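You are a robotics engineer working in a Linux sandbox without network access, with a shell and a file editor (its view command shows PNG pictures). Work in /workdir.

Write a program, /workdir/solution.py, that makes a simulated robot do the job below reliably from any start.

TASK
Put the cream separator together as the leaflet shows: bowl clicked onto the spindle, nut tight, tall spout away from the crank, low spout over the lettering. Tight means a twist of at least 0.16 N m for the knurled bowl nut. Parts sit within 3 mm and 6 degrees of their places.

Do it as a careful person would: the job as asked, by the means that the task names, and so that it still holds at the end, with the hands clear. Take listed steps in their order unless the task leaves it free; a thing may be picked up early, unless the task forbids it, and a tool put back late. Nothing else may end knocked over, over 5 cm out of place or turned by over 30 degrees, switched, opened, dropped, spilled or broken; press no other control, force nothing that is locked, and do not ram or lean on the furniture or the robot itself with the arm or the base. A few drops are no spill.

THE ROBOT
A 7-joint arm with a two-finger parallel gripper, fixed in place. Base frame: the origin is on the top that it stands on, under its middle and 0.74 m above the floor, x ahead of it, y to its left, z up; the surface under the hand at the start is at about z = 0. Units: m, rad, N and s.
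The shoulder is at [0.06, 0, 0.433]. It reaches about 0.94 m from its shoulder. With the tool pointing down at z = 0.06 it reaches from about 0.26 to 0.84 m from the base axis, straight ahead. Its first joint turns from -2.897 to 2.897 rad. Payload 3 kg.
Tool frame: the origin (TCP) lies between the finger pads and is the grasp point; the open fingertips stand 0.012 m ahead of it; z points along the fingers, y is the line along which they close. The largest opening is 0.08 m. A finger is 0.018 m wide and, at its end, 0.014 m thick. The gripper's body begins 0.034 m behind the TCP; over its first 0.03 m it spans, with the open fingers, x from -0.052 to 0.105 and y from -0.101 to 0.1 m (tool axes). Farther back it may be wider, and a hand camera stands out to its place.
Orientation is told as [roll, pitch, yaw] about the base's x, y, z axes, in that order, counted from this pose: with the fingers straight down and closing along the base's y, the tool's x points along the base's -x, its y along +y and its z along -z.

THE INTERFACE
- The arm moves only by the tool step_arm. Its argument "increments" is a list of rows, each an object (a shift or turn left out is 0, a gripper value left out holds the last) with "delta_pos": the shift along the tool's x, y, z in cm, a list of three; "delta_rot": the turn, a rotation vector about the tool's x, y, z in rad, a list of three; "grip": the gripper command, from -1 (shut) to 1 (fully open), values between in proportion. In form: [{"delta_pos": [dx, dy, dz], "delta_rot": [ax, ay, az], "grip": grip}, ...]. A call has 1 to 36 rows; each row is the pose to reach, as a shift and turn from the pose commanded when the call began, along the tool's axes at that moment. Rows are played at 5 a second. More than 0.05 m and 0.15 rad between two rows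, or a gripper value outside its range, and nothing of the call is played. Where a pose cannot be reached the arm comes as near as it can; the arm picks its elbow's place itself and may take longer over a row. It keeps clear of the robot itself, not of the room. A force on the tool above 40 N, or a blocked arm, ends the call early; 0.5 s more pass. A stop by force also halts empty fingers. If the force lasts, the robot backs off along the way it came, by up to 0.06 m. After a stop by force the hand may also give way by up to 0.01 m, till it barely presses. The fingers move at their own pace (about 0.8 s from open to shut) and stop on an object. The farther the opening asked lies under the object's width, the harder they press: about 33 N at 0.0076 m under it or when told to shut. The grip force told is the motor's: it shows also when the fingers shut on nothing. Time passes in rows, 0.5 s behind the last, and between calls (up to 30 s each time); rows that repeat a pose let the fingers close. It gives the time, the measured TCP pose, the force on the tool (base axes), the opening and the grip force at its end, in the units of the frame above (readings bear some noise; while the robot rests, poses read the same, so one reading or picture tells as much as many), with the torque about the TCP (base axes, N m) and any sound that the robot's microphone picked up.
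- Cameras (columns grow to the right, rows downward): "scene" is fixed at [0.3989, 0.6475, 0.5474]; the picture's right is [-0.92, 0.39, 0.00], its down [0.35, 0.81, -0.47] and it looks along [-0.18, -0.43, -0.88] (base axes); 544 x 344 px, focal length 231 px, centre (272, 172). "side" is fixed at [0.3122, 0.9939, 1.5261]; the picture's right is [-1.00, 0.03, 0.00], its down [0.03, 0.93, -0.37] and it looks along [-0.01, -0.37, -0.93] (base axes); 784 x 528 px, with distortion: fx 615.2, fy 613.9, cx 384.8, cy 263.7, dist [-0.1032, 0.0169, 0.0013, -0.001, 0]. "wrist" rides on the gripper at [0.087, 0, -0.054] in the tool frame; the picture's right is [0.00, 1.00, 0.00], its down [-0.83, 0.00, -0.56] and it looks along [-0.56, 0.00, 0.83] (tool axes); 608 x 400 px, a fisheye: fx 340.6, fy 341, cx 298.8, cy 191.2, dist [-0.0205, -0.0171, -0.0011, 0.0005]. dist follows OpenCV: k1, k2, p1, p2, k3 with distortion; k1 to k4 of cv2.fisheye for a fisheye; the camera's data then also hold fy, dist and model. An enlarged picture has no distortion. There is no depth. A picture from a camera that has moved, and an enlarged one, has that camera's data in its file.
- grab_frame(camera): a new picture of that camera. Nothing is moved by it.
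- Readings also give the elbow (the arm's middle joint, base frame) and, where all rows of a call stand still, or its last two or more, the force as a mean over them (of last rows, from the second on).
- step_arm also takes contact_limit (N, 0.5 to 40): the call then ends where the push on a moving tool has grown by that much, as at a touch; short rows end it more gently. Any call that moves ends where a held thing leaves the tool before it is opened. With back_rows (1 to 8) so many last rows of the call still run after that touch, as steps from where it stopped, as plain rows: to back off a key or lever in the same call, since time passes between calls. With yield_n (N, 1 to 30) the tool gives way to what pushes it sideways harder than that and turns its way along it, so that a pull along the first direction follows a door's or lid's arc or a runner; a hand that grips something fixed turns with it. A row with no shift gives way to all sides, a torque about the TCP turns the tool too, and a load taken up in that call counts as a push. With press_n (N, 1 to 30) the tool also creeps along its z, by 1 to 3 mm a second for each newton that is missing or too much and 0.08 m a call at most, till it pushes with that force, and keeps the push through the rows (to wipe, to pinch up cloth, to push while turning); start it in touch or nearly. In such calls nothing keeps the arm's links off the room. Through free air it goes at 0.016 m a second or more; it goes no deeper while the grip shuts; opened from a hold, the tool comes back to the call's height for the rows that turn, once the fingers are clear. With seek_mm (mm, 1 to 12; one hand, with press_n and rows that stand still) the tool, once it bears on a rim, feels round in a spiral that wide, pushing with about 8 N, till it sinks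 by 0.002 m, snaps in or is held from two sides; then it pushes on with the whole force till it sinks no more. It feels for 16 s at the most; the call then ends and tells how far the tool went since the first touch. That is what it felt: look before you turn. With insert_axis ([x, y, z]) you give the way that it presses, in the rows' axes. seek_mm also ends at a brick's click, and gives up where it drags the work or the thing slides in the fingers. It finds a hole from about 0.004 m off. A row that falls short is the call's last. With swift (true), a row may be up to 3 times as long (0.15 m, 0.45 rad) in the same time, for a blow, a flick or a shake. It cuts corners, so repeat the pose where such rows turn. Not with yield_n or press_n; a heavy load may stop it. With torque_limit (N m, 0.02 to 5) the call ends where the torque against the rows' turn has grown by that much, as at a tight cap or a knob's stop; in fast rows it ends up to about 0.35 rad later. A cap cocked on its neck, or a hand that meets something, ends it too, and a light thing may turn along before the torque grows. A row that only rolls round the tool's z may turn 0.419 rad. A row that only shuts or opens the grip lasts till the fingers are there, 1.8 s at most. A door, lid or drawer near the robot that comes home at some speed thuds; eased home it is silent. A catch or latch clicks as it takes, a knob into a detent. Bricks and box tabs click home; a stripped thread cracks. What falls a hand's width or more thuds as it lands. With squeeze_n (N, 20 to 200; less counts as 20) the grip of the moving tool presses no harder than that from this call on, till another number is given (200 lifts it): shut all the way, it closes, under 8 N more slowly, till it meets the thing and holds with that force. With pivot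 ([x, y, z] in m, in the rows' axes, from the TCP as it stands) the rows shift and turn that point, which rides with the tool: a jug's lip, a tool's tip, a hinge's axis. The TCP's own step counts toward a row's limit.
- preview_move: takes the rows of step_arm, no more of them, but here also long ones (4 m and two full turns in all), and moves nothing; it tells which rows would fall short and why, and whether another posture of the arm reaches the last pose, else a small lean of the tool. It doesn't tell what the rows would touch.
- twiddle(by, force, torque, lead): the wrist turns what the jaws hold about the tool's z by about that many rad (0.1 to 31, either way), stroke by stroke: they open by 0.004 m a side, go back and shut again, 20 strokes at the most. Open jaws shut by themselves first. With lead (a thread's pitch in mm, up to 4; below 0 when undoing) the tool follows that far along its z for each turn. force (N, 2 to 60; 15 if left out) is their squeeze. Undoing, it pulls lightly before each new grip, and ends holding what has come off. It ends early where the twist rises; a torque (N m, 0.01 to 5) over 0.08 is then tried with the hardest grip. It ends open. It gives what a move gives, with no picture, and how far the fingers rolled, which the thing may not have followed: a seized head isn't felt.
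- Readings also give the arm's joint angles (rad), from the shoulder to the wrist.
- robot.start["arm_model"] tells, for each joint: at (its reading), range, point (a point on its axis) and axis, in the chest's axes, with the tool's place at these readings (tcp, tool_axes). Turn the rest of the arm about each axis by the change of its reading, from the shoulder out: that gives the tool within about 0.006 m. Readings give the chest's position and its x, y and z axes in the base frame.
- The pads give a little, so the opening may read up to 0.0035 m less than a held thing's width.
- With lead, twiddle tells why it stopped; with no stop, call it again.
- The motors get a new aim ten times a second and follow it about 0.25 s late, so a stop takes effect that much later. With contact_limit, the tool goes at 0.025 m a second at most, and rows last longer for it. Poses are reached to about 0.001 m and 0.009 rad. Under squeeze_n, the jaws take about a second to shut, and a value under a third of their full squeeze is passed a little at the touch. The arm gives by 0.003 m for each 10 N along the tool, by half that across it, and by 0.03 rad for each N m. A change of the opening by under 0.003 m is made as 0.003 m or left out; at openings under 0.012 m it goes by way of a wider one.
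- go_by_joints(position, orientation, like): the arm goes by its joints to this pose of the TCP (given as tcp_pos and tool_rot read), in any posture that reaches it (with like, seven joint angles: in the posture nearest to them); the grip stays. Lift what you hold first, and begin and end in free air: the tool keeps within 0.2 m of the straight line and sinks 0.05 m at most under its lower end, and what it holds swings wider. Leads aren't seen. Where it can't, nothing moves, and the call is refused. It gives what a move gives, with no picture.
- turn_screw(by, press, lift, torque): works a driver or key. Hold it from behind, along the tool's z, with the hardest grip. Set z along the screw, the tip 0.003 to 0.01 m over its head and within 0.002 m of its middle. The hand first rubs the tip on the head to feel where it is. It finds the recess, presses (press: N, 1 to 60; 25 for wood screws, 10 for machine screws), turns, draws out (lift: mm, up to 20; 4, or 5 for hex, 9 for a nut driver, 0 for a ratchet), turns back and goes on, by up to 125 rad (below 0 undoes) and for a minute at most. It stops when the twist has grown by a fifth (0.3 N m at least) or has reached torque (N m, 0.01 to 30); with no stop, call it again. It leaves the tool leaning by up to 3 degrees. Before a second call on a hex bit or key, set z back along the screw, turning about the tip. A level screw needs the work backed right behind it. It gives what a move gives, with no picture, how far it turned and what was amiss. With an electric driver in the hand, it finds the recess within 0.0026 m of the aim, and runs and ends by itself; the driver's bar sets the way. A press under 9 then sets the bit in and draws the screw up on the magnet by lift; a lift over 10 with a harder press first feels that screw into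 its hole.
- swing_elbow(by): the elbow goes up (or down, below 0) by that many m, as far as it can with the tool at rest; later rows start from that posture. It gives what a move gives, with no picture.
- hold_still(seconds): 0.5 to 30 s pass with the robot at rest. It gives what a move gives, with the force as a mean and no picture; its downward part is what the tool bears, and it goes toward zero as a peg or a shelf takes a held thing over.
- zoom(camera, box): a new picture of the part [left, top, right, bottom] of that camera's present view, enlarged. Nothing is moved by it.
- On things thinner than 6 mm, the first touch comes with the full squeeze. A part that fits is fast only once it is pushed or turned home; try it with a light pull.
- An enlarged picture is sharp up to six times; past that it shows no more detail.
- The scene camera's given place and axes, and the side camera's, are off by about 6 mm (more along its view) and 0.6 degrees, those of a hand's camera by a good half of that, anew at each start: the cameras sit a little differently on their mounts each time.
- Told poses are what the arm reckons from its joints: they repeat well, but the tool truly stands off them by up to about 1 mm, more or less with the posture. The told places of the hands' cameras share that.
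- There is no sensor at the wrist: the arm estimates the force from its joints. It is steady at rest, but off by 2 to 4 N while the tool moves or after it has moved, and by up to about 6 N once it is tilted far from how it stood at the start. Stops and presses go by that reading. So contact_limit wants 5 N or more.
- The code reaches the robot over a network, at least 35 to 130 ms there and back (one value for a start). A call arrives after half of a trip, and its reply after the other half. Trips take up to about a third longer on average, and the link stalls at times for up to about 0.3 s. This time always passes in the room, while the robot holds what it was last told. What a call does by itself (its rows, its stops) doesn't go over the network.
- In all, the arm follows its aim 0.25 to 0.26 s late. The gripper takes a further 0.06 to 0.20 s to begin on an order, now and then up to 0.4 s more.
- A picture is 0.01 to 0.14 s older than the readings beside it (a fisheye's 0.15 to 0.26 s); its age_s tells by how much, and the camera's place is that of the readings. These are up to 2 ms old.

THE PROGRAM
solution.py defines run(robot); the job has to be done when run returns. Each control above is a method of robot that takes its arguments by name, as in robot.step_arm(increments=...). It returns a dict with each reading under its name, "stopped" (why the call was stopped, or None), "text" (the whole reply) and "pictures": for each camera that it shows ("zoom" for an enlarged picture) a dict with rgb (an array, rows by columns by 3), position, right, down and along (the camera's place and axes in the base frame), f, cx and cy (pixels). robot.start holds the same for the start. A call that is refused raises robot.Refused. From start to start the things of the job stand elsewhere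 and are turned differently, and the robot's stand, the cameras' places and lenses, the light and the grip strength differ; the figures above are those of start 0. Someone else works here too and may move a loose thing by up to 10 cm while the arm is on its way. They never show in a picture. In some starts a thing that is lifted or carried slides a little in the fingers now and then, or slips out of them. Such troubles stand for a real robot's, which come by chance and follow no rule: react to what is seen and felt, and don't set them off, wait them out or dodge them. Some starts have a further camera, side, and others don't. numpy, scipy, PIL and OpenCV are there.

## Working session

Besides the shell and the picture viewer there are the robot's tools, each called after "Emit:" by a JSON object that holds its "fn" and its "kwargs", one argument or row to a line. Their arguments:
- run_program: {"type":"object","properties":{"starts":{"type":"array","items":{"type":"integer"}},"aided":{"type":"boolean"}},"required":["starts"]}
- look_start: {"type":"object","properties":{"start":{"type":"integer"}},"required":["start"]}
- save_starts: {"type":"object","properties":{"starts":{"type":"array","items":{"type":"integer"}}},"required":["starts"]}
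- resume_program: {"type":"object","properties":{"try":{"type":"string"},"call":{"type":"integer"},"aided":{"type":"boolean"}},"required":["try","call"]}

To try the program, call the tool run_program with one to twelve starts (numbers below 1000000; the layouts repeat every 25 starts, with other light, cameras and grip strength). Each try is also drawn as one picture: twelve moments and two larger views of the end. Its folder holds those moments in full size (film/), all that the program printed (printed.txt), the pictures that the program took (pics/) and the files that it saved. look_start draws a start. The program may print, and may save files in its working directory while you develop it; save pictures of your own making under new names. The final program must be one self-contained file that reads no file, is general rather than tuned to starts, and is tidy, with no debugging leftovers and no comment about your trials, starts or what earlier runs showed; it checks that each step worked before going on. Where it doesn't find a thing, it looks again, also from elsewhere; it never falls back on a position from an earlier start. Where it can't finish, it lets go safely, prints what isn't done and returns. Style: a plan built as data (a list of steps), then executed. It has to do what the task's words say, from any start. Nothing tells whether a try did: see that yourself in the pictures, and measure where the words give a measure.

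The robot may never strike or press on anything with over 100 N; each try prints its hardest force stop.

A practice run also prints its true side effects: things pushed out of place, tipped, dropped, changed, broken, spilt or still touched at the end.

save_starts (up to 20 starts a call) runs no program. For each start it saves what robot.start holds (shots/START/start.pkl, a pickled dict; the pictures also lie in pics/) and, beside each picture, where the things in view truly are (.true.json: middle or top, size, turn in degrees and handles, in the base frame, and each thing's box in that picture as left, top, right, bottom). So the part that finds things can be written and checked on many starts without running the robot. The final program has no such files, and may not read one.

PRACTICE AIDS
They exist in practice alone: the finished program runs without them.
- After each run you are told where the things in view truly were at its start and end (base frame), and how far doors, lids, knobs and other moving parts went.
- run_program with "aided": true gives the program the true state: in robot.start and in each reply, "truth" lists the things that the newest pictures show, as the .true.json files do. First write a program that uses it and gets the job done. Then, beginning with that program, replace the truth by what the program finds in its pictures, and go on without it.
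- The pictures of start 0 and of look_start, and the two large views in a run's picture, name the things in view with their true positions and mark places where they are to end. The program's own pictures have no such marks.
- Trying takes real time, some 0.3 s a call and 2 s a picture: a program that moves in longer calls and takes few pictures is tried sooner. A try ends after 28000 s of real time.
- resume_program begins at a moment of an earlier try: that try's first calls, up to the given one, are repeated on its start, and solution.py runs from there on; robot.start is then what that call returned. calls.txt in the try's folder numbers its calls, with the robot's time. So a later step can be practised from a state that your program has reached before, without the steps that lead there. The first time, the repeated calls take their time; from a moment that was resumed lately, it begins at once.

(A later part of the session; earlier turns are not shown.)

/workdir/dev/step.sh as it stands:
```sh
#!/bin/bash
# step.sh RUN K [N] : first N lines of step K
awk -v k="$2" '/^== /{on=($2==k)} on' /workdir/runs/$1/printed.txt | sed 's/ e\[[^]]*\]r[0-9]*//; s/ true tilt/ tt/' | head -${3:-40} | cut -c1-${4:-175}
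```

```bash
cd /workdir; export OMP_NUM_THREADS=1; cat tmp/st_b.txt | cut -c1-200; pkill -f stress.py; rm -rf tmp/src_w1; cp -r src tmp/src_w1; (timeout 1700 python3 dev/stress.py 32 100 > tmp/st_a.txt 2>&1 &); (timeout 1700 python3 dev/stress.py 157,$(seq -s, 163 300) > tmp/st_b.txt 2>&1 &); dev/step.sh 031_start21 0 400 150 | grep -v "^    #" | cut -c1-150; dev/step.sh 031_start21 0 400 190 | grep -A8 "#165"
```

```text
157 ok L0 disc 1 [ -2. 139.] t180 t180g1/15 t125g1/24  j3 0.3 74s
== 0 bowl bottom after call 40 real 661s
  any_grasp (1.4s): None
  inspect@43: BOWL [-142.2 -69.2 34.9] tilt 104.1 yaw -102 s0.56 moved [0.8 1.6 -6.2]
  inspect@43: BOWL [-141.8 -68.3 43.0] tilt 106.6 yaw -78 s0.59 moved [0.5 1.6 -0.7]
  any_grasp (2.1s): None
  any_grasp (0.8s): None
  any_grasp (1.4s): None
  any_grasp (1.4s): None
  any_grasp (1.3s): None
  any_grasp (1.2s): None
  any_grasp (4.9s): HOOD grip 1 z74 open 80 lean 45 tool tilt 29
  inspect@46: HOOD [-143.7 132.0 0.3] tilt 16.7 yaw 89 s0.85 moved [0.3 0.7 0.7]
  in_hand@51: HOOD [-144.0 132.6 40.5] tilt 16.9 yaw 87 s0.78 moved [-0.6 -0.0 0.1]
  in_hand@54: HOOD [-200.7 240.2 14.8] tilt 0.4 yaw 101 s0.77 moved [0.2 -0.5 0.2]
  park (79.8s): HOOD [-200.0 239.6 -8.8] tilt 0.1 yaw 101 s0.00
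  any_grasp (1.0s): None
  inspect@62: BOWL [-141.7 -67.8 42.6] tilt 106.6 yaw -115 s0.62 moved [-0.5 -0.5 2.1]
  any_grasp (1.1s): None
  any_grasp (0.6s): None
  any_grasp (1.6s): None
  any_grasp (1.2s): None
  any_grasp (1.8s): None
  any_grasp (0.2s): None
  inspect@65: LOW_SPOUT [-290.2 -49.3 0.4] tilt 0.3 yaw 180 s0.84 moved [0.3 -0.3 -0.6]
  any_grasp (0.1s): None
  any_grasp (4.4s): DISC grip 0 z30 open 42 lean 15 tool tilt 15
  inspect@69: DISC [-136.2 -173.0 0.3] tilt 0.1 yaw 97 s0.85 moved [0.8 0.5 -0.5]
  in_hand@74: DISC [-135.6 -173.4 40.3] tilt 0.3 yaw 100 s0.82 moved [0.2 -0.1 -0.0]
  in_hand@78: DISC [306.3 67.5 26.4] tilt 21.5 yaw -167 s0.37 moved [3.0 8.9 1.1]
  in_hand@78: DISC [297.1 84.8 46.5] tilt 17.3 yaw -162 s0.40 moved [-1.1 -9.3 21.5]
  park (146.1s): DISC [300.8 80.0 27.8] tilt 0.4 yaw -164 s0.00
  any_grasp (1.0s): None
  inspect@91: BOWL [-141.6 -68.1 42.6] tilt 106.5 yaw -96 s0.60 moved [-0.2 0.2 2.2]
  any_grasp (1.4s): None
  any_grasp (0.9s): None
  any_grasp (1.1s): None
  any_grasp (1.0s): None
  any_grasp (0.1s): None
  inspect@94: LOW_SPOUT [-289.5 -49.2 0.3] tilt 0.2 yaw 180 s0.84 moved [-0.5 0.4 -0.0]
  any_grasp (0.1s): None
  any_grasp (11.1s): DISC grip 0 z30 open 42 lean 15 tool tilt 15
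  inspect@99: DISC [-224.0 -150.3 0.5] tilt 0.3 yaw -117 s0.85 moved [0.1 0.4 0.5]
  in_hand@104: DISC [-224.7 -150.2 40.3] tilt 0.5 yaw -118 s0.86 moved [1.2 -0.5 0.1]
  in_hand@110: DISC [257.8 13.5 41.5] tilt 34.5 yaw 67 s0.88 moved [0.3 0.2 0.5]
  look_round (24.1s): TANK [353.1 -22.5 0.0] tilt 0.0 yaw -133 s0.69 | CHAMBER [210.5 -56.4 0.0] tilt 0.0 yaw -141 s0.86 | HOLDER [209.3 90.9 0.0] til
  park (115.7s): DISC [255.9 8.4 0.0] tilt 0.0 yaw -134 s0.69
  any_grasp (1.3s): None
  inspect@126: BOWL [-141.3 -68.2 42.5] tilt 106.5 yaw -96 s0.59 moved [-0.3 0.2 2.1]
  inspect@126: BOWL [-141.3 -68.2 42.5] tilt 106.6 yaw -96 s0.59 moved [-0.3 0.2 2.2]
  any_grasp (1.1s): None
  any_grasp (0.6s): None
  any_grasp (1.0s): None
  any_grasp (0.2s): None
  inspect@129: LOW_SPOUT [-289.5 -49.3 0.4] tilt 0.2 yaw 180 s0.86 moved [0.1 0.1 0.1]
  any_grasp (0.2s): None
  any_grasp (10.9s): DISC grip 2 z31 open 42 lean 30 tool tilt 29
  inspect@132: DISC [-40.8 -173.5 0.5] tilt 0.0 yaw 111 s0.85 moved [-0.1 0.7 -0.2]
  in_hand@137: DISC [-40.9 -173.5 40.5] tilt 0.6 yaw 110 s0.78 moved [0.4 0.2 0.4]
  in_hand@143: DISC [145.1 -43.8 41.4] tilt 34.1 yaw 140 s0.86 moved [-0.1 -0.3 0.6]
  look_round (19.0s): CHAMBER [210.5 -56.4 0.0] tilt 0.0 yaw -141 s0.86 | DISC [45.3 -149.3 0.0] tilt 0.0 yaw -135 s0.75 | DISC [224.7 -148.9 0.0] til
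  park (83.7s): DISC [148.7 -48.9 6.5] tilt 13.0 yaw -136 s0.76
  any_grasp (0.9s): None
  inspect@155: BOWL [-141.6 -67.9 42.5] tilt 106.5 yaw -96 s0.61 moved [-0.2 -0.6 2.2]
  any_grasp (1.1s): None
  any_grasp (0.7s): None
  any_grasp (0.1s): None
  inspect@158: LOW_SPOUT [-289.6 -49.4 0.4] tilt 0.3 yaw 180 s0.85 moved [0.1 -0.0 0.0]
  any_grasp (0.2s): None
  shove (10.7s): from [-109.6 -98.9 14.0] to [-118.5 -61.9 14.0]
  look_round (49.1s): BOWL [-135.0 -51.0 36.2] tilt 102.0 yaw -42 s0.54
bowl bottom: there was no room for the hand round it
  any_grasp (11.4s): BOWL grip 0 z61 open 36 lean 75 tool tilt 31
  inspect@180: BOWL [-138.1 -51.3 40.3] tilt 106.1 yaw -92 s0.53 moved [2.4 -0.5 -0.3]
  inspect@180: BOWL [-138.1 -51.3 40.3] tilt 106.1 yaw -88 s0.51 moved [2.4 -0.5 -0.3]
  in_hand@185: BOWL [-137.6 -49.3 80.2] tilt 106.1 yaw -89 s0.56 moved [-1.6 -1.2 -0.2]
  in_hand@185: BOWL [-137.6 -49.6 80.2] tilt 106.1 yaw -81 s0.59 moved [-1.4 -1.0 -0.2]
  in_hand@189: BOWL [-139.9 58.1 65.0] tilt 105.9 yaw 71 s0.46 moved [-0.9 -0.5 0.0]
  in_hand@189: BOWL [-140.1 58.9 65.0] tilt 106.1 yaw 61 s0.46 moved [-1.5 -1.0 -0.2]
  park (99.1s): BOWL [-140.4 57.4 38.8] tilt 106.1 yaw 71 s0.00
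  any_grasp (0.2s): BOWL grip 0 z41 open 36 lean 60 tool tilt 46
  inspect@199: BOWL [-141.5 57.5 39.7] tilt 105.9 yaw 71 s0.61 moved [0.6 -0.6 1.0]
  in_hand@204: BOWL [-141.8 57.4 81.2] tilt 106.1 yaw 74 s0.64 moved [0.3 0.4 -0.5]
  in_hand@204: BOWL [-141.8 57.4 81.2] tilt 106.1 yaw 76 s0.63 moved [0.3 0.4 -0.6]
  in_hand@208: BOWL [-0.3 0.3 146.7] tilt 0.6 yaw 0 s0.65 moved [0.2 -0.4 -0.4]
  seat BOWL [-1.0 0.4 97.1] tilt 1.5 yaw 4 s0.63 off [-1.0 0.4 0.6]
    #165 step3  t354.8 p[-109.6 -98.7 43.4] j0.02,-0.08 F[0.0 0.8 0.6] g0.0/31 
    #166 step1 {'contact_limit': 6} t356.0 p[-109.9 -98.5 39.3] j0.02,-0.08 F[-0.7 -0.4 -0.4] g0.0/31 stopped in row 1: touch
    #167 step1 {'contact_limit': 6} t357.0 p[-109.8 -99.8 38.2] j0.01,-0.09 F[1.2 1.9 0.6] g0.3/0 stopped in row 1: the force on the tool passed its limit at 40 N (the readings are from afte
    #168 step1 {'contact_limit': 6} t358.0 p[-109.3 -99.6 38.3] j0.01,-0.09 F[-0.6 -0.1 1.3] g0.0/0 stopped in row 1: touch
    #169 step1  t359.0 p[-109.6 -99.6 67.8] j0.02,-0.09 F[1.2 -1.6 -0.4] g0.0/0 
    #170 step1  t360.4 p[-109.2 -101.3 70.1] j0.04,-0.09 F[1.7 3.1 3.4] g79.2/0 
    #171 go_b0  t362.1 p[-132.1 -98.8 151.7] j0.03,-0.05 F[0.2 -1.2 -1.3] g79.5/0 
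    #172 go_b0  t363.6 p[-146.6 -77.1 241.4] j0.03,-0.03 F[0.8 0.4 -1.5] g79.5/0 
    #173 go_b0  t365.2 p[-149.7 -35.2 335.4] j-0.01,-0.01 F[0.4 -0.5 0.0] g79.5/0 
```

```bash
cd /workdir; pgrep -af stress.py; echo ---; tail -n 8 tmp/st_a.txt; echo ---; tail -n 8 tmp/st_b.txt; echo ---; grep -cE "OK" tmp/st_a.txt tmp/st_b.txt; grep -E "FAIL|TIMEOUT|ERROR" tmp/st_a.txt tmp/st_b.txt; wc -l src/*.py
```

```text
5129 timeout 1700 python3 dev/stress.py 32 100
5131 timeout 1700 python3 dev/stress.py 157,163,164,165,166,167,168,169,170,171,172,173,174,175,176,177,178,179,180,181,182,183,184,185,186,187,188,189,190,191,192,193,194,195,196,197,198,199,200,201,202,203,204,205,206,207,208,209,210,211,212,213,214,215,216,217,218,219,220,221,222,223,224,225,226,227,228,229,230,231,232,233,234,235,236,237,238,239,240,241,242,243,244,245,246,247,248,249,250,251,252,253,254,255,256,257,258,259,260,261,262,263,264,265,266,267,268,269,270,271,272,273,274,275,276,277,278,279,280,281,282,283,284,285,286,287,288,289,290,291,292,293,294,295,296,297,298,299,300
---
---
---
tmp/st_a.txt:0
tmp/st_b.txt:0
   118 src/a_geom.py
   288 src/b_shapes.py
   117 src/c_cam.py
   153 src/d_find.py
    62 src/e_kin.py
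   108 src/f_arm.py
   212 src/g_scene.py
    72 src/h_plan.py
   390 src/i_grasp.py
   543 src/j_job.py
  2063 total
```

```bash
cd /workdir; cat src/j_job.py
```

```text
# ---------------------------------------------------------------- doing it

class Job:
    def __init__(self, robot):
        self.arm = Arm(robot)
        self.kinematics = self.arm.kinematics
        self.scene = self.planner = None
        self.held = self.origin = None       # the hold on the part between the pads, and where that was taken
        self.astray = None                   # a part that has left the hand and has not been seen since
        self.surveys = self.attempts = 0     # attempts at the seat with the present hold

    @property
    def carried(self):
        return Thing(self.held.shape, self.arm.pose @ self.held.pose.inverse)

    @property
    def load(self):
        """The hand and what it holds, in tool axes."""
        return [Thing(hand(round(self.arm.gap, 2)), Pose())] + ([self.carried.at(self.held.pose.inverse)] if self.held else [])

    @property
    def remaining(self):
        return PLAN[len(self.scene.stack) - 1:] if self.scene else PLAN

    # ----- getting about

    def check_hold(self):
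        if self.held and not self.arm.gripping:
            self.astray, self.held = self.carried, None
            raise Trouble("it slipped out of the fingers")

    def glide(self, *goals, **options):
        """Moves the tool; says why it was stopped, if it was."""
        stopped = self.arm.glide(*goals, **options)
        self.check_hold()
        return stopped

    def reach(self, *goals, **options):
        """Moves the tool through free air; says whether it got to the last goal."""
        for _ in range(3):
            stopped = self.glide(*goals, **options)
            if stopped not in (None, SHORT):
                self.glide(self.arm.aim.shifted(UP * 0.03), contact_limit=10)
                raise Trouble(f"the arm was stopped: {stopped}")
            goals, miss = goals[-1:], apart(goals[-1], self.arm.pose)
            if miss < 0.003 or miss > 0.03:
                break
        return miss < 0.005

    def rise(self, by, **options):
        self.reach(self.arm.here.shifted(UP * by), **options)

    def cross(self, goal, by_joints):
        """Goes up and across to above the goal; says whether it got there."""
        arm, kinematics = self.arm, self.kinematics
        up, down = self.planner.route(arm.aim, arm.joints, goal, self.load, by_joints) or (None, None)
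        if not up or not by_joints and any(map(kinematics.cramp, up + down)):
            return False
        if not by_joints:
            return self.reach(*(kinematics.forward(joints)[0] for joints in between(up[-1], down[-1], 0.1)))
        for joints in waypoints(up) + waypoints([up[-1], down[-1]], 0.6) + waypoints(down[:0:-1] or down):
            try:
                stopped = arm.swing_to(joints)
            except arm.robot.Refused:
                if kinematics.cramp(joints) > 0.3:
                    return False
                stopped = arm.glide(kinematics.forward(joints)[0])
            self.check_hold()
            if stopped not in (None, SHORT):
                raise Trouble(f"the arm was stopped: {stopped}")
        return norm((arm.pose.p - goal.p)[:2]) < 0.016

    def gets_to(self, goal, onward=0.0):
        """Goes up, across and down again, in a posture in which the arm can go `onward` farther down."""
        arm, bottom = self.arm, goal.shifted(-UP * onward)
        if not any(self.cross(goal, by_joints) and self.planner.may_descend(arm.pose, arm.joints, bottom)
                   for by_joints in (False, True)):
            return False
        slow = np.arange(min(arm.aim.p[2] - goal.p[2], 0.09), 0.004, -0.013)
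        return apart(arm.aim, goal) < 0.002 or self.reach(*(goal.shifted(UP * height) for height in slow), goal)

    def move(self, goal, onward=0.0):
        if not self.gets_to(goal, onward):
            raise Trouble("there is no clear way for the arm")

    # ----- looking

    def over(self, point, height):
        """The tool pose for looking down on the table round the point."""
        slant = math.atan2(max(0.03, norm(point[:2]) - 0.52), height)
        return self.arm.aimed(point, height / math.cos(slant), self.kinematics.azimuth(point), 0.47 - slant, 0.47)

    def move_over(self, point, height, aside=0.0):
        """Takes the camera over the point, or so many rad to one side, as nearly as the arm can get there."""
        pose, outward = self.over(point, height), heading(self.kinematics.azimuth(point))
        leans = sorted((0, 0.3, -0.3, 0.55, -0.55), key=lambda lean: abs(lean - aside))
        if not any(self.gets_to(pose.turned(outward * lean, point)) for lean in leans):
            raise Trouble("the arm finds no place to look from")

    def view_over(self, point, half, height, aside=0.0):
        self.move_over(point, height, aside)
        return self.arm.look(point, half)

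    def find_housing(self):
        """Finds the housing, and from several sides of it the true seat of the camera."""
        arm, first = self.arm, self.kinematics.azimuth(self.arm.pose.p)
        arm.set_gap(0.08)
        for azimuth in first + np.array([0, -0.5, 0.5, -1, 1]):
            arm.travel(self.over(0.5 * heading(azimuth), 0.6))
            housing = housing_in(arm.look())
            if housing and housing.score > 0.55:
                break
        else:
            raise Trouble("the housing is not to be seen")
        views, pad_views = [], []
        for distance, yaw, tilt, off in ((0.34, -1.5, 0.55, 0.45), (0.35, -1.2, 0, 0.6), (0.31, 0, 0.3, 0.3), (0.48, 0.3, 0, 0.35),
                                         (0.35, 1.5, 0, 0.6), (0.33, 1.5, 0.55, 0.7), (0.32, 3.1, -0.1, 0.4)):
            pose = arm.aimed(housing.middle, distance, self.kinematics.azimuth(housing.middle) + yaw, tilt, off)
            if arm.travel(pose):
                views.append(arm.look(housing.cloud, 0.015))
                if len(views) % 2:
                    pad_views.append(arm.look(arm.pose(PADS.sketch), 0.012))
        doubt = spread(0.006, 0.005, 0.015, 0.03)
        housing = max((housing.at(upright(housing.pose.p, housing.pose.yaw + yaw)) for yaw in circle(4)),
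                      key=lambda turned: sum(fit(turned, [view], doubt).score for view in views[::2]))
        arm.correction, housing = calibrate(housing, views, pad_views)
        self.scene = Scene(housing)
        self.planner = Planner(self.kinematics, self.scene)

    def find_leaflet(self):
        """Finds where the leaflet stands behind the mat, so that the arm can keep off it."""
        frame, fits = self.scene.mat.pose, []
        spots = self.scene.spots(frame([0, 0.26, 0]), 0.66, 0.16, 0.006)
        for x, y in ((0.29, 0.26), (0.35, 0.1), (-0.29, 0.26), (-0.35, 0.1)):
            self.rise(max(0.0, 0.42 - self.arm.pose.p[2]))
            self.move_over(frame([x, y, 0.05]), 0.54)
            view, near = self.arm.look(), spots[abs(frame.inverse(spots)[:, 0] - x) < 0.35] * [1, 1, 0]
            guesses = distinct(scan(LEAFLET, 0, frame.yaw + np.arange(-0.8, 0.8, 0.04), view, near, 0.004), 5)
            fits += [fit(guess, [view], spread(0.006, 0.001, 0.005, 0.04)) for guess in guesses]
            if any(thing.score > 0.4 for thing in fits):
                break
        self.scene.leaflets = distinct(fits, 1)

    def take_stock(self, views, spots):
        """Brings the list of loose things up to date; a spout is seen from above, where nothing hides its tube."""
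        scene = self.scene
        for thing in scene.take_stock([step.shape for step in self.remaining] + [HOLDER], views, spots):
            if thing.shape in SPOUTS:
                view, others = [self.view_over(thing.middle, 0.13, 0.33)], scene.things(thing)
                scene.update(thing, best_spin(fit(thing, view, spread(0.003, 0.003, 0.05), others), view, others))

    def survey(self):
        """Looks along the whole table for the loose parts, each time from other places."""
        frame, count = self.scene.mat.pose, 5 + self.surveys % 3
        across, height = (0.02, -0.06, 0.1)[self.surveys % 3], (0.52, 0.46, 0.42)[self.surveys % 3]
        self.surveys += 1
        self.arm.set_gap(0.08)
        views = [self.view_over(frame([x, across, 0]), 0.52 * height, height) for x in np.linspace(0.44, -0.44, count)]
        self.take_stock(views, self.scene.spots(frame([0, 0.04, 0]), 0.62, 0.28))

    def look_round(self, part):
        """Looks for what has moved round the part's place; and for the part, if it is missing, on top of other things too."""
        scene, point = self.scene, part.middle * [1, 1, 0]
        self.rise(0.03)
        self.arm.set_gap(0.08)
        self.take_stock([self.view_over(point, 0.2, 0.46)], scene.spots(point, 0.16, 0.16))
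        if len(scene.loose_like(part.shape)) < sum(step.shape is part.shape for step in self.remaining):
            spots = scene.perches(point, 0.13)
            views = [self.view_over(point + UP * spots[:, 2].max(), 0.12, 0.3, aside) for aside in (0.3, -0.3)]
            scene.loose += scene.rummage(part.shape, views, spots)

    def inspect(self, thing):
        """The thing as seen from where the hand is now; None where too little of it is in view."""
        others, view = self.scene.things(thing), self.arm.look(thing.sketch, 0.02)
        if len(view.outline(thing, others)[0]) < 40:
            return None
        seen = fit(thing, [view], spread(0.004, 0.003, 0.06, 0.05), others)
        if seen.score < 0.6:
            seen = max(seen, fit(thing, [view], spread(0.01, 0.005, 0.15, 0.2), others), key=lambda t: t.score)
        seen.score -= max(0, colour_miss(seen, [view], others) - 0.25)
        if seen.pose.tilt > 1 and abs(self.scene.height(seen.cloud)) < 0.005:
            seen = self.scene.grounded(seen, view)
        return like_spun(seen, thing)

    def in_hand(self):
        """Measures how the part sits between the pads."""
        tool, part = self.arm.pose, Thing(CLOSE_UP.get(self.held.shape, self.held.shape), self.carried.pose)
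        views = [self.arm.look(part.pose(part.shape.solids[0].surface(12 * MM)), 0.014)]
        slips = [np.r_[size * axis, 0, 0, 0] for size, axis in zip((0.002, 0.0005, 0.002), tool.R.T)]
        twists = [size * np.r_[np.cross(axis, part.middle - tool.p), axis] for size, axis in zip((0.02, 0.08, 0.03), tool.R.T)]
        doubt = np.array(slips + twists)
        seen = fit(part, views, doubt, self.scene.stack)
        if seen.score < 0.65:
            seen = max(seen, fit(part, views, 3 * doubt, self.scene.stack), key=lambda t: t.score)
        if part.shape in SPOUTS:
            views.append(self.arm.look(part.sketch))
            if len(views[1].outline(Thing(TUBES[part.shape], seen.pose), [seen])[0]) > 25:
                seen = best_spin(seen, views, self.scene.stack, 0.25)
        if seen.score > 0.35:
            self.held = replace(self.held, pose=like_spun(seen, part).pose.inverse @ tool)

    # ----- taking a part

    def look_closely(self, part, gripper):
        """Corrects the places of the part and of what stands close to it or to the gripper."""
        scene = self.scene
        near = [thing for thing in scene.loose if thing is not part
                and min(room(gripper, [thing], COLUMN[:5]), room(part, [thing]) + 0.008) < 0.015]
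        for thing in near + [part]:
            seen = self.inspect(thing)
            if seen and seen.score > 0.45:
                seen = scene.update(thing, seen)
            elif thing is part or seen and seen.score < 0.2 and not scene.doubted(thing):
                scene.dismiss(thing)
                self.look_round(thing)
                raise Trouble("things are not where they were")
        return seen

    def hover_at(self, part, hold):
        above = hover(part, hold)
        self.move(above, above.p[2] - (part.pose @ hold.first).p[2])

    def approach(self, part, seat=None):
        """Hovers over the part, ready to take it; gives it with the hold, or None if the hand has no room."""
        scene, planner = self.scene, self.planner
        for second_look in (False, True, True):
            part = scene.update(part, squared_up(part))
            hold = planner.any_grasp(part, seat)
            if second_look and not hold:
                break
            gripper = Thing(hand(hold.opening), part.pose @ hold.first) if hold else Thing(hand(0.08), Pose(part.middle, TOOL_DOWN))
            planner.tried.append(gripper.pose)
            self.arm.set_gap(hold.opening if hold else 0.08)
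            in_sight = hold and planner.in_sight(part, hold)
            if in_sight:
                self.hover_at(part, hold)
            else:
                self.move_over(part.middle, 0.3)
            part = self.look_closely(part, gripper)
            if hold and planner.pick_cost(part, hold) < np.inf:
                if not in_sight:
                    self.hover_at(part, hold)
                return part, hold
        return None

    def make_room(self, part, seat=None):
        """Like `approach`, for a neighbour that keeps the hand from the part."""
        part = min(self.scene.loose_like(part.shape), key=lambda seen: norm(seen.middle - part.middle))
        self.planner.shunned = [part]
        neighbours = self.planner.in_the_way(part, seat)
        return next(filter(None, (self.approach(other) for other in neighbours if other in self.scene.loose)), None)

    def choose(self, step):
        """Hovers over the part to take next: one that the step would shut in, the step's own, or one that is in its way."""
        scene, seat = self.scene, self.berth(step)
        if not scene.loose_like(step.shape):
            self.survey()
        if not scene.loose_like(step.shape):
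            self.astray = Thing(step.shape, self.seat(step))
            raise Trouble("it is not to be seen on the table")
        coming = Thing(step.shape, self.seat(step))
        for part in self.planner.shut_in_by(coming):
            self.planner.shunned = [coming]
            if part in scene.loose and (found := self.approach(part) or self.make_room(part)):
                return found
        self.planner.shunned = []
        for part in sorted(scene.loose_like(step.shape), key=lambda thing: -thing.score):
            if part in scene.loose and (found := self.approach(part, seat)):
                return found
        part = scene.loose_like(step.shape)[0]
        if not scene.on_stack(part):
            if found := self.make_room(part, seat):
                return found
            part = scene.loose_like(step.shape)[0]
            if not self.shove(part) and not scene.doubted(part):
                scene.dismiss(part)
                self.survey()
        self.planner.tried.clear()
        raise Trouble("there was no room for the hand round it")

    def shove(self, part):
        """Pushes the part gently out of a corner; says whether there was a way."""
        start, end = self.planner.shove(part) or (None, None)
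        if not start:
            return False
        self.arm.set_gap(0)
        self.move(start.shifted(UP * 0.03), 0.03)
        if self.lower(start, 0.002, contact_limit=6):
            self.glide(end, contact_limit=8, pace=0.005)
            self.reach(self.arm.aim.shifted(0.004 * unit(start.p - end.p)))
        self.scene.loose.remove(part)
        self.look_round(part.shifted((end.p - start.p) / 2))
        return True

    def pick(self, step):
        arm, (part, hold) = self.arm, self.choose(step)
        tool, way = part.pose @ hold.first, way_in(part, hold)
        before = tool.shifted(-way)
        self.reach(before.shifted((arm.aim.p - before.p) * UP), before, pace=0.012)
        arrived = self.lower(tool, 0.002, hold.grip.feel * MM, unit(way), contact_limit=6)
        if arrived:
            arm.close(hold.grip.force)
        if not (arrived and arm.gripping and -0.004 < arm.gap - hold.width < 0.003):
            arm.set_gap(hold.opening)
            self.reach(before, pace=0.012)
            self.look_round(part)
            raise Trouble("the fingers did not close on it as they should" if arrived else "the fingers met something on their way in")
        self.scene.loose.remove(part)
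        self.held, self.attempts = hold, 0
        shift = self.planner.way_out(self.carried, Thing(hand(hold.width), tool))
        self.origin = self.carried.pose.shifted(shift)
        if shift.any():
            self.reach(arm.aim.shifted(UP * 0.002), arm.aim.shifted(UP * 0.002 + shift), pace=0.005)
        self.rise(0.04, pace=0.011)
        self.in_hand()

    # ----- setting a part down

    def seat(self, step):
        housing, base = self.scene.stack[0].pose, next(thing.pose for thing in self.scene.stack if thing.shape is step.onto)
        mouth = base(UP * (housing.p[2] + step.entry * MM - base.p[2]))
        return upright([*mouth[:2], housing.p[2] + step.seat * MM], housing.yaw + math.radians(step.yaw or 0))

    def berth(self, step, yaws=None):
        yaws = [0] if step.yaw is not None else circle(12) if yaws is None else yaws
        return Berth([self.seat(step) @ upright([0, 0, 0], yaw) for yaw in yaws], step.slide * MM,
                     0.1 if step.finish == "tighten" else STEEPEST + 0.1)

    def holding(self, pose):
        """The tool's pose that puts the held part at this one."""
        return pose @ self.held.pose

    def lower(self, goal, within, beyond=0.0, way=-UP, **feel):
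        """Goes straight along the way to the goal's level, or to a touch `beyond` it; says whether the tool got within so much."""
        arm = self.arm
        for _ in range(5):
            before = arm.pose.p
            self.glide(arm.aim.shifted(way * ((goal.p - arm.aim.p) @ way + beyond)), **feel)
            if (goal.p - arm.pose.p) @ way < within:
                return True
            if (arm.pose.p - before) @ way < MM:
                break
        return False

    def let_go(self):
        self.arm.set_gap(self.held.release)
        self.astray, self.held = self.carried, None
        self.rise(0.055, pace=0.014)
        self.arm.set_gap(0.07)

    def park(self, seat=None):
        """Sets the held part down on a free place, such that it can be taken from there to the seat."""
        places = (self.planner.place(self.carried, self.held, berth)[1]
                  for berth in self.planner.berths(self.carried, seat) if berth is not seat)
        goal = next(filter(None, places), self.origin)
        over = goal.shifted(UP * 0.025)
        self.move(self.holding(over), 0.025)
        self.in_hand()
        self.reach(self.holding(over), pace=0.012)
        self.lower(self.holding(goal), 0.002, 0.002, contact_limit=6, pace=0.002)
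        self.let_go()
        part, self.astray = self.astray, None
        if abs(part.shape.rests - part.pose.tilt).min() < 0.3:
            self.scene.loose.append(part.shifted(-UP * self.scene.height(part.cloud)))
        else:
            self.look_round(part)

    def set_down_here(self):
        self.lower(self.arm.aim.shifted(-UP * self.scene.height(self.carried.cloud)), 0.002, contact_limit=6)
        self.let_go()

    def line_up(self, step):
        """Holds the part over its seat; gives the pose at which to let go, or None if the hold does not allow it."""
        seat, yaws = self.seat(step), None
        for _ in range(5):
            goal = self.planner.place(self.carried, self.held, self.berth(step, yaws))[1]
            if goal is None:
                if yaws is None:
                    return None
                yaws = None
                continue
            yaws, height = [goal.yaw - seat.yaw], seat.p[2] + (step.entry - step.seat + 22) * MM - goal.p[2]
            self.move(self.holding(goal.shifted(UP * height)), height)
            self.in_hand()
            if apart(self.carried.pose, goal.shifted(UP * height)) < 0.006:
                return goal
        raise Trouble("it will not stay still in the fingers")

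    def ease_down(self, goal, beyond=0.0):
        """Lowers the part to the goal's height, giving way to what guides it; says whether it got there."""
        return self.lower(self.holding(goal), 0.0025, beyond, pace=0.003, yield_n=3, contact_limit=10)

    def thread_on(self, step, goal):
        """Lowers a part over a stem or down a hole, and feels for the way if it catches."""
        beyond = 0.003 if goal.p[2] < self.seat(step).p[2] + MM else 0
        goal = goal.shifted(UP * step.travel * MM)
        if self.ease_down(goal, beyond):
            return True
        self.in_hand()
        if self.carried.pose.p[2] < goal.p[2] + 0.0025:
            return True
        self.arm.do("step_arm", increments=[{}] * 4, press_n=8, seek_mm=3, insert_axis=(-UP @ self.arm.pose.R).tolist())
        return self.ease_down(goal, beyond)

    def nest(self, goal):
        """Lowers a wide part into the rim under it, a little to this side or that if it catches, and centres it over the housing."""
        over, feel = goal.shifted(UP * 0.011), {"pace": 0.003, "contact_limit": 10}
        centred = goal.shifted((self.scene.mat.pose.p - goal.p) * [1, 1, 0])
        for aside in [0] + [0.0014 * heading(2.4 * k) for k in range(7)]:
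            if not self.lower(self.holding(over), 0.002, **feel):
                break
            self.in_hand()
            self.glide(self.holding(over.shifted(aside)), **feel)
            self.lower(self.holding(goal), 0.0025, **feel)
            self.in_hand()
            if self.carried.pose.tilt < 0.03 and self.carried.pose.p[2] < goal.p[2] + 0.0025:
                self.glide(self.holding(centred.shifted(UP * MM)), **feel)
                return self.lower(self.holding(centred), 0.0025, MM, contact_limit=6)
        return False

    def insert(self, step, goal):
        """Lowers the lined-up part to the goal, or else lifts it off again."""
        above = goal.shifted(UP * (self.seat(step).p[2] + (step.entry - step.seat + 6) * MM - goal.p[2]))
        self.reach(self.holding(above), pace=0.012)
        if not (self.nest(goal) if step.nests else self.thread_on(step, goal)):
            self.glide(self.arm.here.shifted(UP * (above.p[2] - self.carried.pose.p[2])), pace=0.006, yield_n=3)
            raise Trouble("it does not go down")

    def click(self, step):
        """Presses the part down, each time harder, till it is heard to snap in."""
        for force in (14, 22, 30, 37):
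            if not self.arm.heard_click:
                self.glide(self.arm.aim.shifted(-UP * 0.02), contact_limit=force, pace=0.003)
        if not self.arm.heard_click:
            self.rise(0.04, pace=0.005)
            raise Trouble("it does not click home")

    def tighten(self, step):
        """Runs the nut down till the twist rises with it on its seat; else takes it off again."""
        for _ in range(4):
            stopped = self.arm.do("twiddle", by=25, force=20, torque=TORQUE, lead=PITCH)
            if stopped:
                break
        if "twist" in (stopped or "") and self.carried.pose.p[2] < self.seat(step).p[2] + 0.003:
            return
        for _ in range(4):
            if self.arm.do("twiddle", by=-25, force=30, torque=2 * TORQUE, lead=-PITCH):
                break
        self.let_go()
        raise Trouble("it does not run down tight")

    def place(self, step):
        """Takes the held part to its seat; or sets it down again, if it is another or the hold won't do."""
        if self.held.shape is not step.shape:
            return self.park()
        self.attempts += 1
        goal = self.line_up(step) if self.attempts < 3 else None
        if goal is None:
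            return self.park(self.berth(step))
        self.arm.heard_click = False
        self.insert(step, goal)
        if step.finish:
            getattr(self, step.finish)(step)
        self.let_go()
        self.account_for(step, fastened=bool(step.finish))

    def account_for(self, step, fastened=False):
        """Finds out where the part went that left the hand: onto its seat, or elsewhere."""
        scene, part, seat = self.scene, self.astray, self.seat(step)
        if part.shape is not step.shape or norm((part.middle - seat.p)[:2]) > 0.1:
            self.astray = None
            return self.look_round(part)
        seated = part.at(upright(seat.p, part.pose.yaw if step.yaw is None else seat.yaw))
        azimuth, rim, views = self.kinematics.azimuth(seat.p), part.shape.bounds[1][1], []
        for pose in (self.over(seated.middle, 0.3) if part.shape in SPOUTS else None,
                     *(self.arm.aimed(seated.middle, 0.25, azimuth + yaw) for yaw in (0.0, 1.2))):
            if pose:
                self.gets_to(pose)
            views.append(self.arm.look(np.vstack([seated.sketch, part.sketch]), 0.06 if part.shape in SPOUTS else 0.02))
            seen = max((fit(guess, views, spread(0.0015, 0.004, 0.03, 0.05), scene.stack) for guess in (seated, part)),
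                       key=lambda thing: thing.score)
            if part.shape in SPOUTS:
                seen = best_spin(seen, views, scene.stack)
            off = seated.pose.inverse @ seen.pose
            good = (seen.score > 0.5 and norm(off.p[:2]) < (0.003 if step.onto is BOWL else 0.0023) and -0.005 < off.p[2] < 0.0022
                    and off.tilt < min(0.08, 0.0018 / rim) and (step.yaw is None or abs(off.yaw) < 0.07))
            if good:
                break
        self.astray = None
        if fastened or good and not step.finish:
            return scene.stack.append(seen if good else seated)
        if seen.score > 0.5 and off.p[2] > -0.005:
            if not step.finish and norm(off.p) < 0.005 and off.tilt < 0.1 and not self.planner.within_reach(seen):
                print(f"{step.name}: it may sit up to {norm(off.p) / MM:.0f} mm off, where the fingers cannot get at it")
                return scene.stack.append(seen)
            scene.loose.append(seen)
            raise Trouble("it does not sit right")
        self.look_round(part)
        raise Trouble("it is not on its seat")

    def fit_part(self, step):
        """Works at the step till the part is seen on its seat."""
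        self.planner.tried.clear()
        for _ in range(18):
            try:
                if self.astray:
                    self.account_for(step)
                elif self.held:
                    self.place(step)
                else:
                    self.pick(step)
            except (Trouble, self.arm.robot.Refused) as trouble:
                print(f"{step.name}: {trouble}")
            if step not in self.remaining:
                return
        raise Trouble(f"the {step.name} would not go on")

    def withdraw(self):
        """Sets down what is in the hand, and takes the hand clear."""
        for set_down in (self.park, self.park, self.set_down_here):
            try:
                if self.held:
                    set_down()
                return self.rise(max(0.0, 0.5 - self.arm.pose.p[2]))
            except (Trouble, self.arm.robot.Refused) as trouble:
                print(f"On withdrawing: {trouble}")


def run(robot):
    job = Job(robot)
    try:
        job.find_housing()
        job.find_leaflet()
        job.survey()
        for step in PLAN:
            job.fit_part(step)
    except Exception as trouble:
        print(f"Stopped: {trouble}. Not done: {', '.join(step.name for step in job.remaining)}.")
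    else:
        print("The separator is together.")
    job.withdraw()
```

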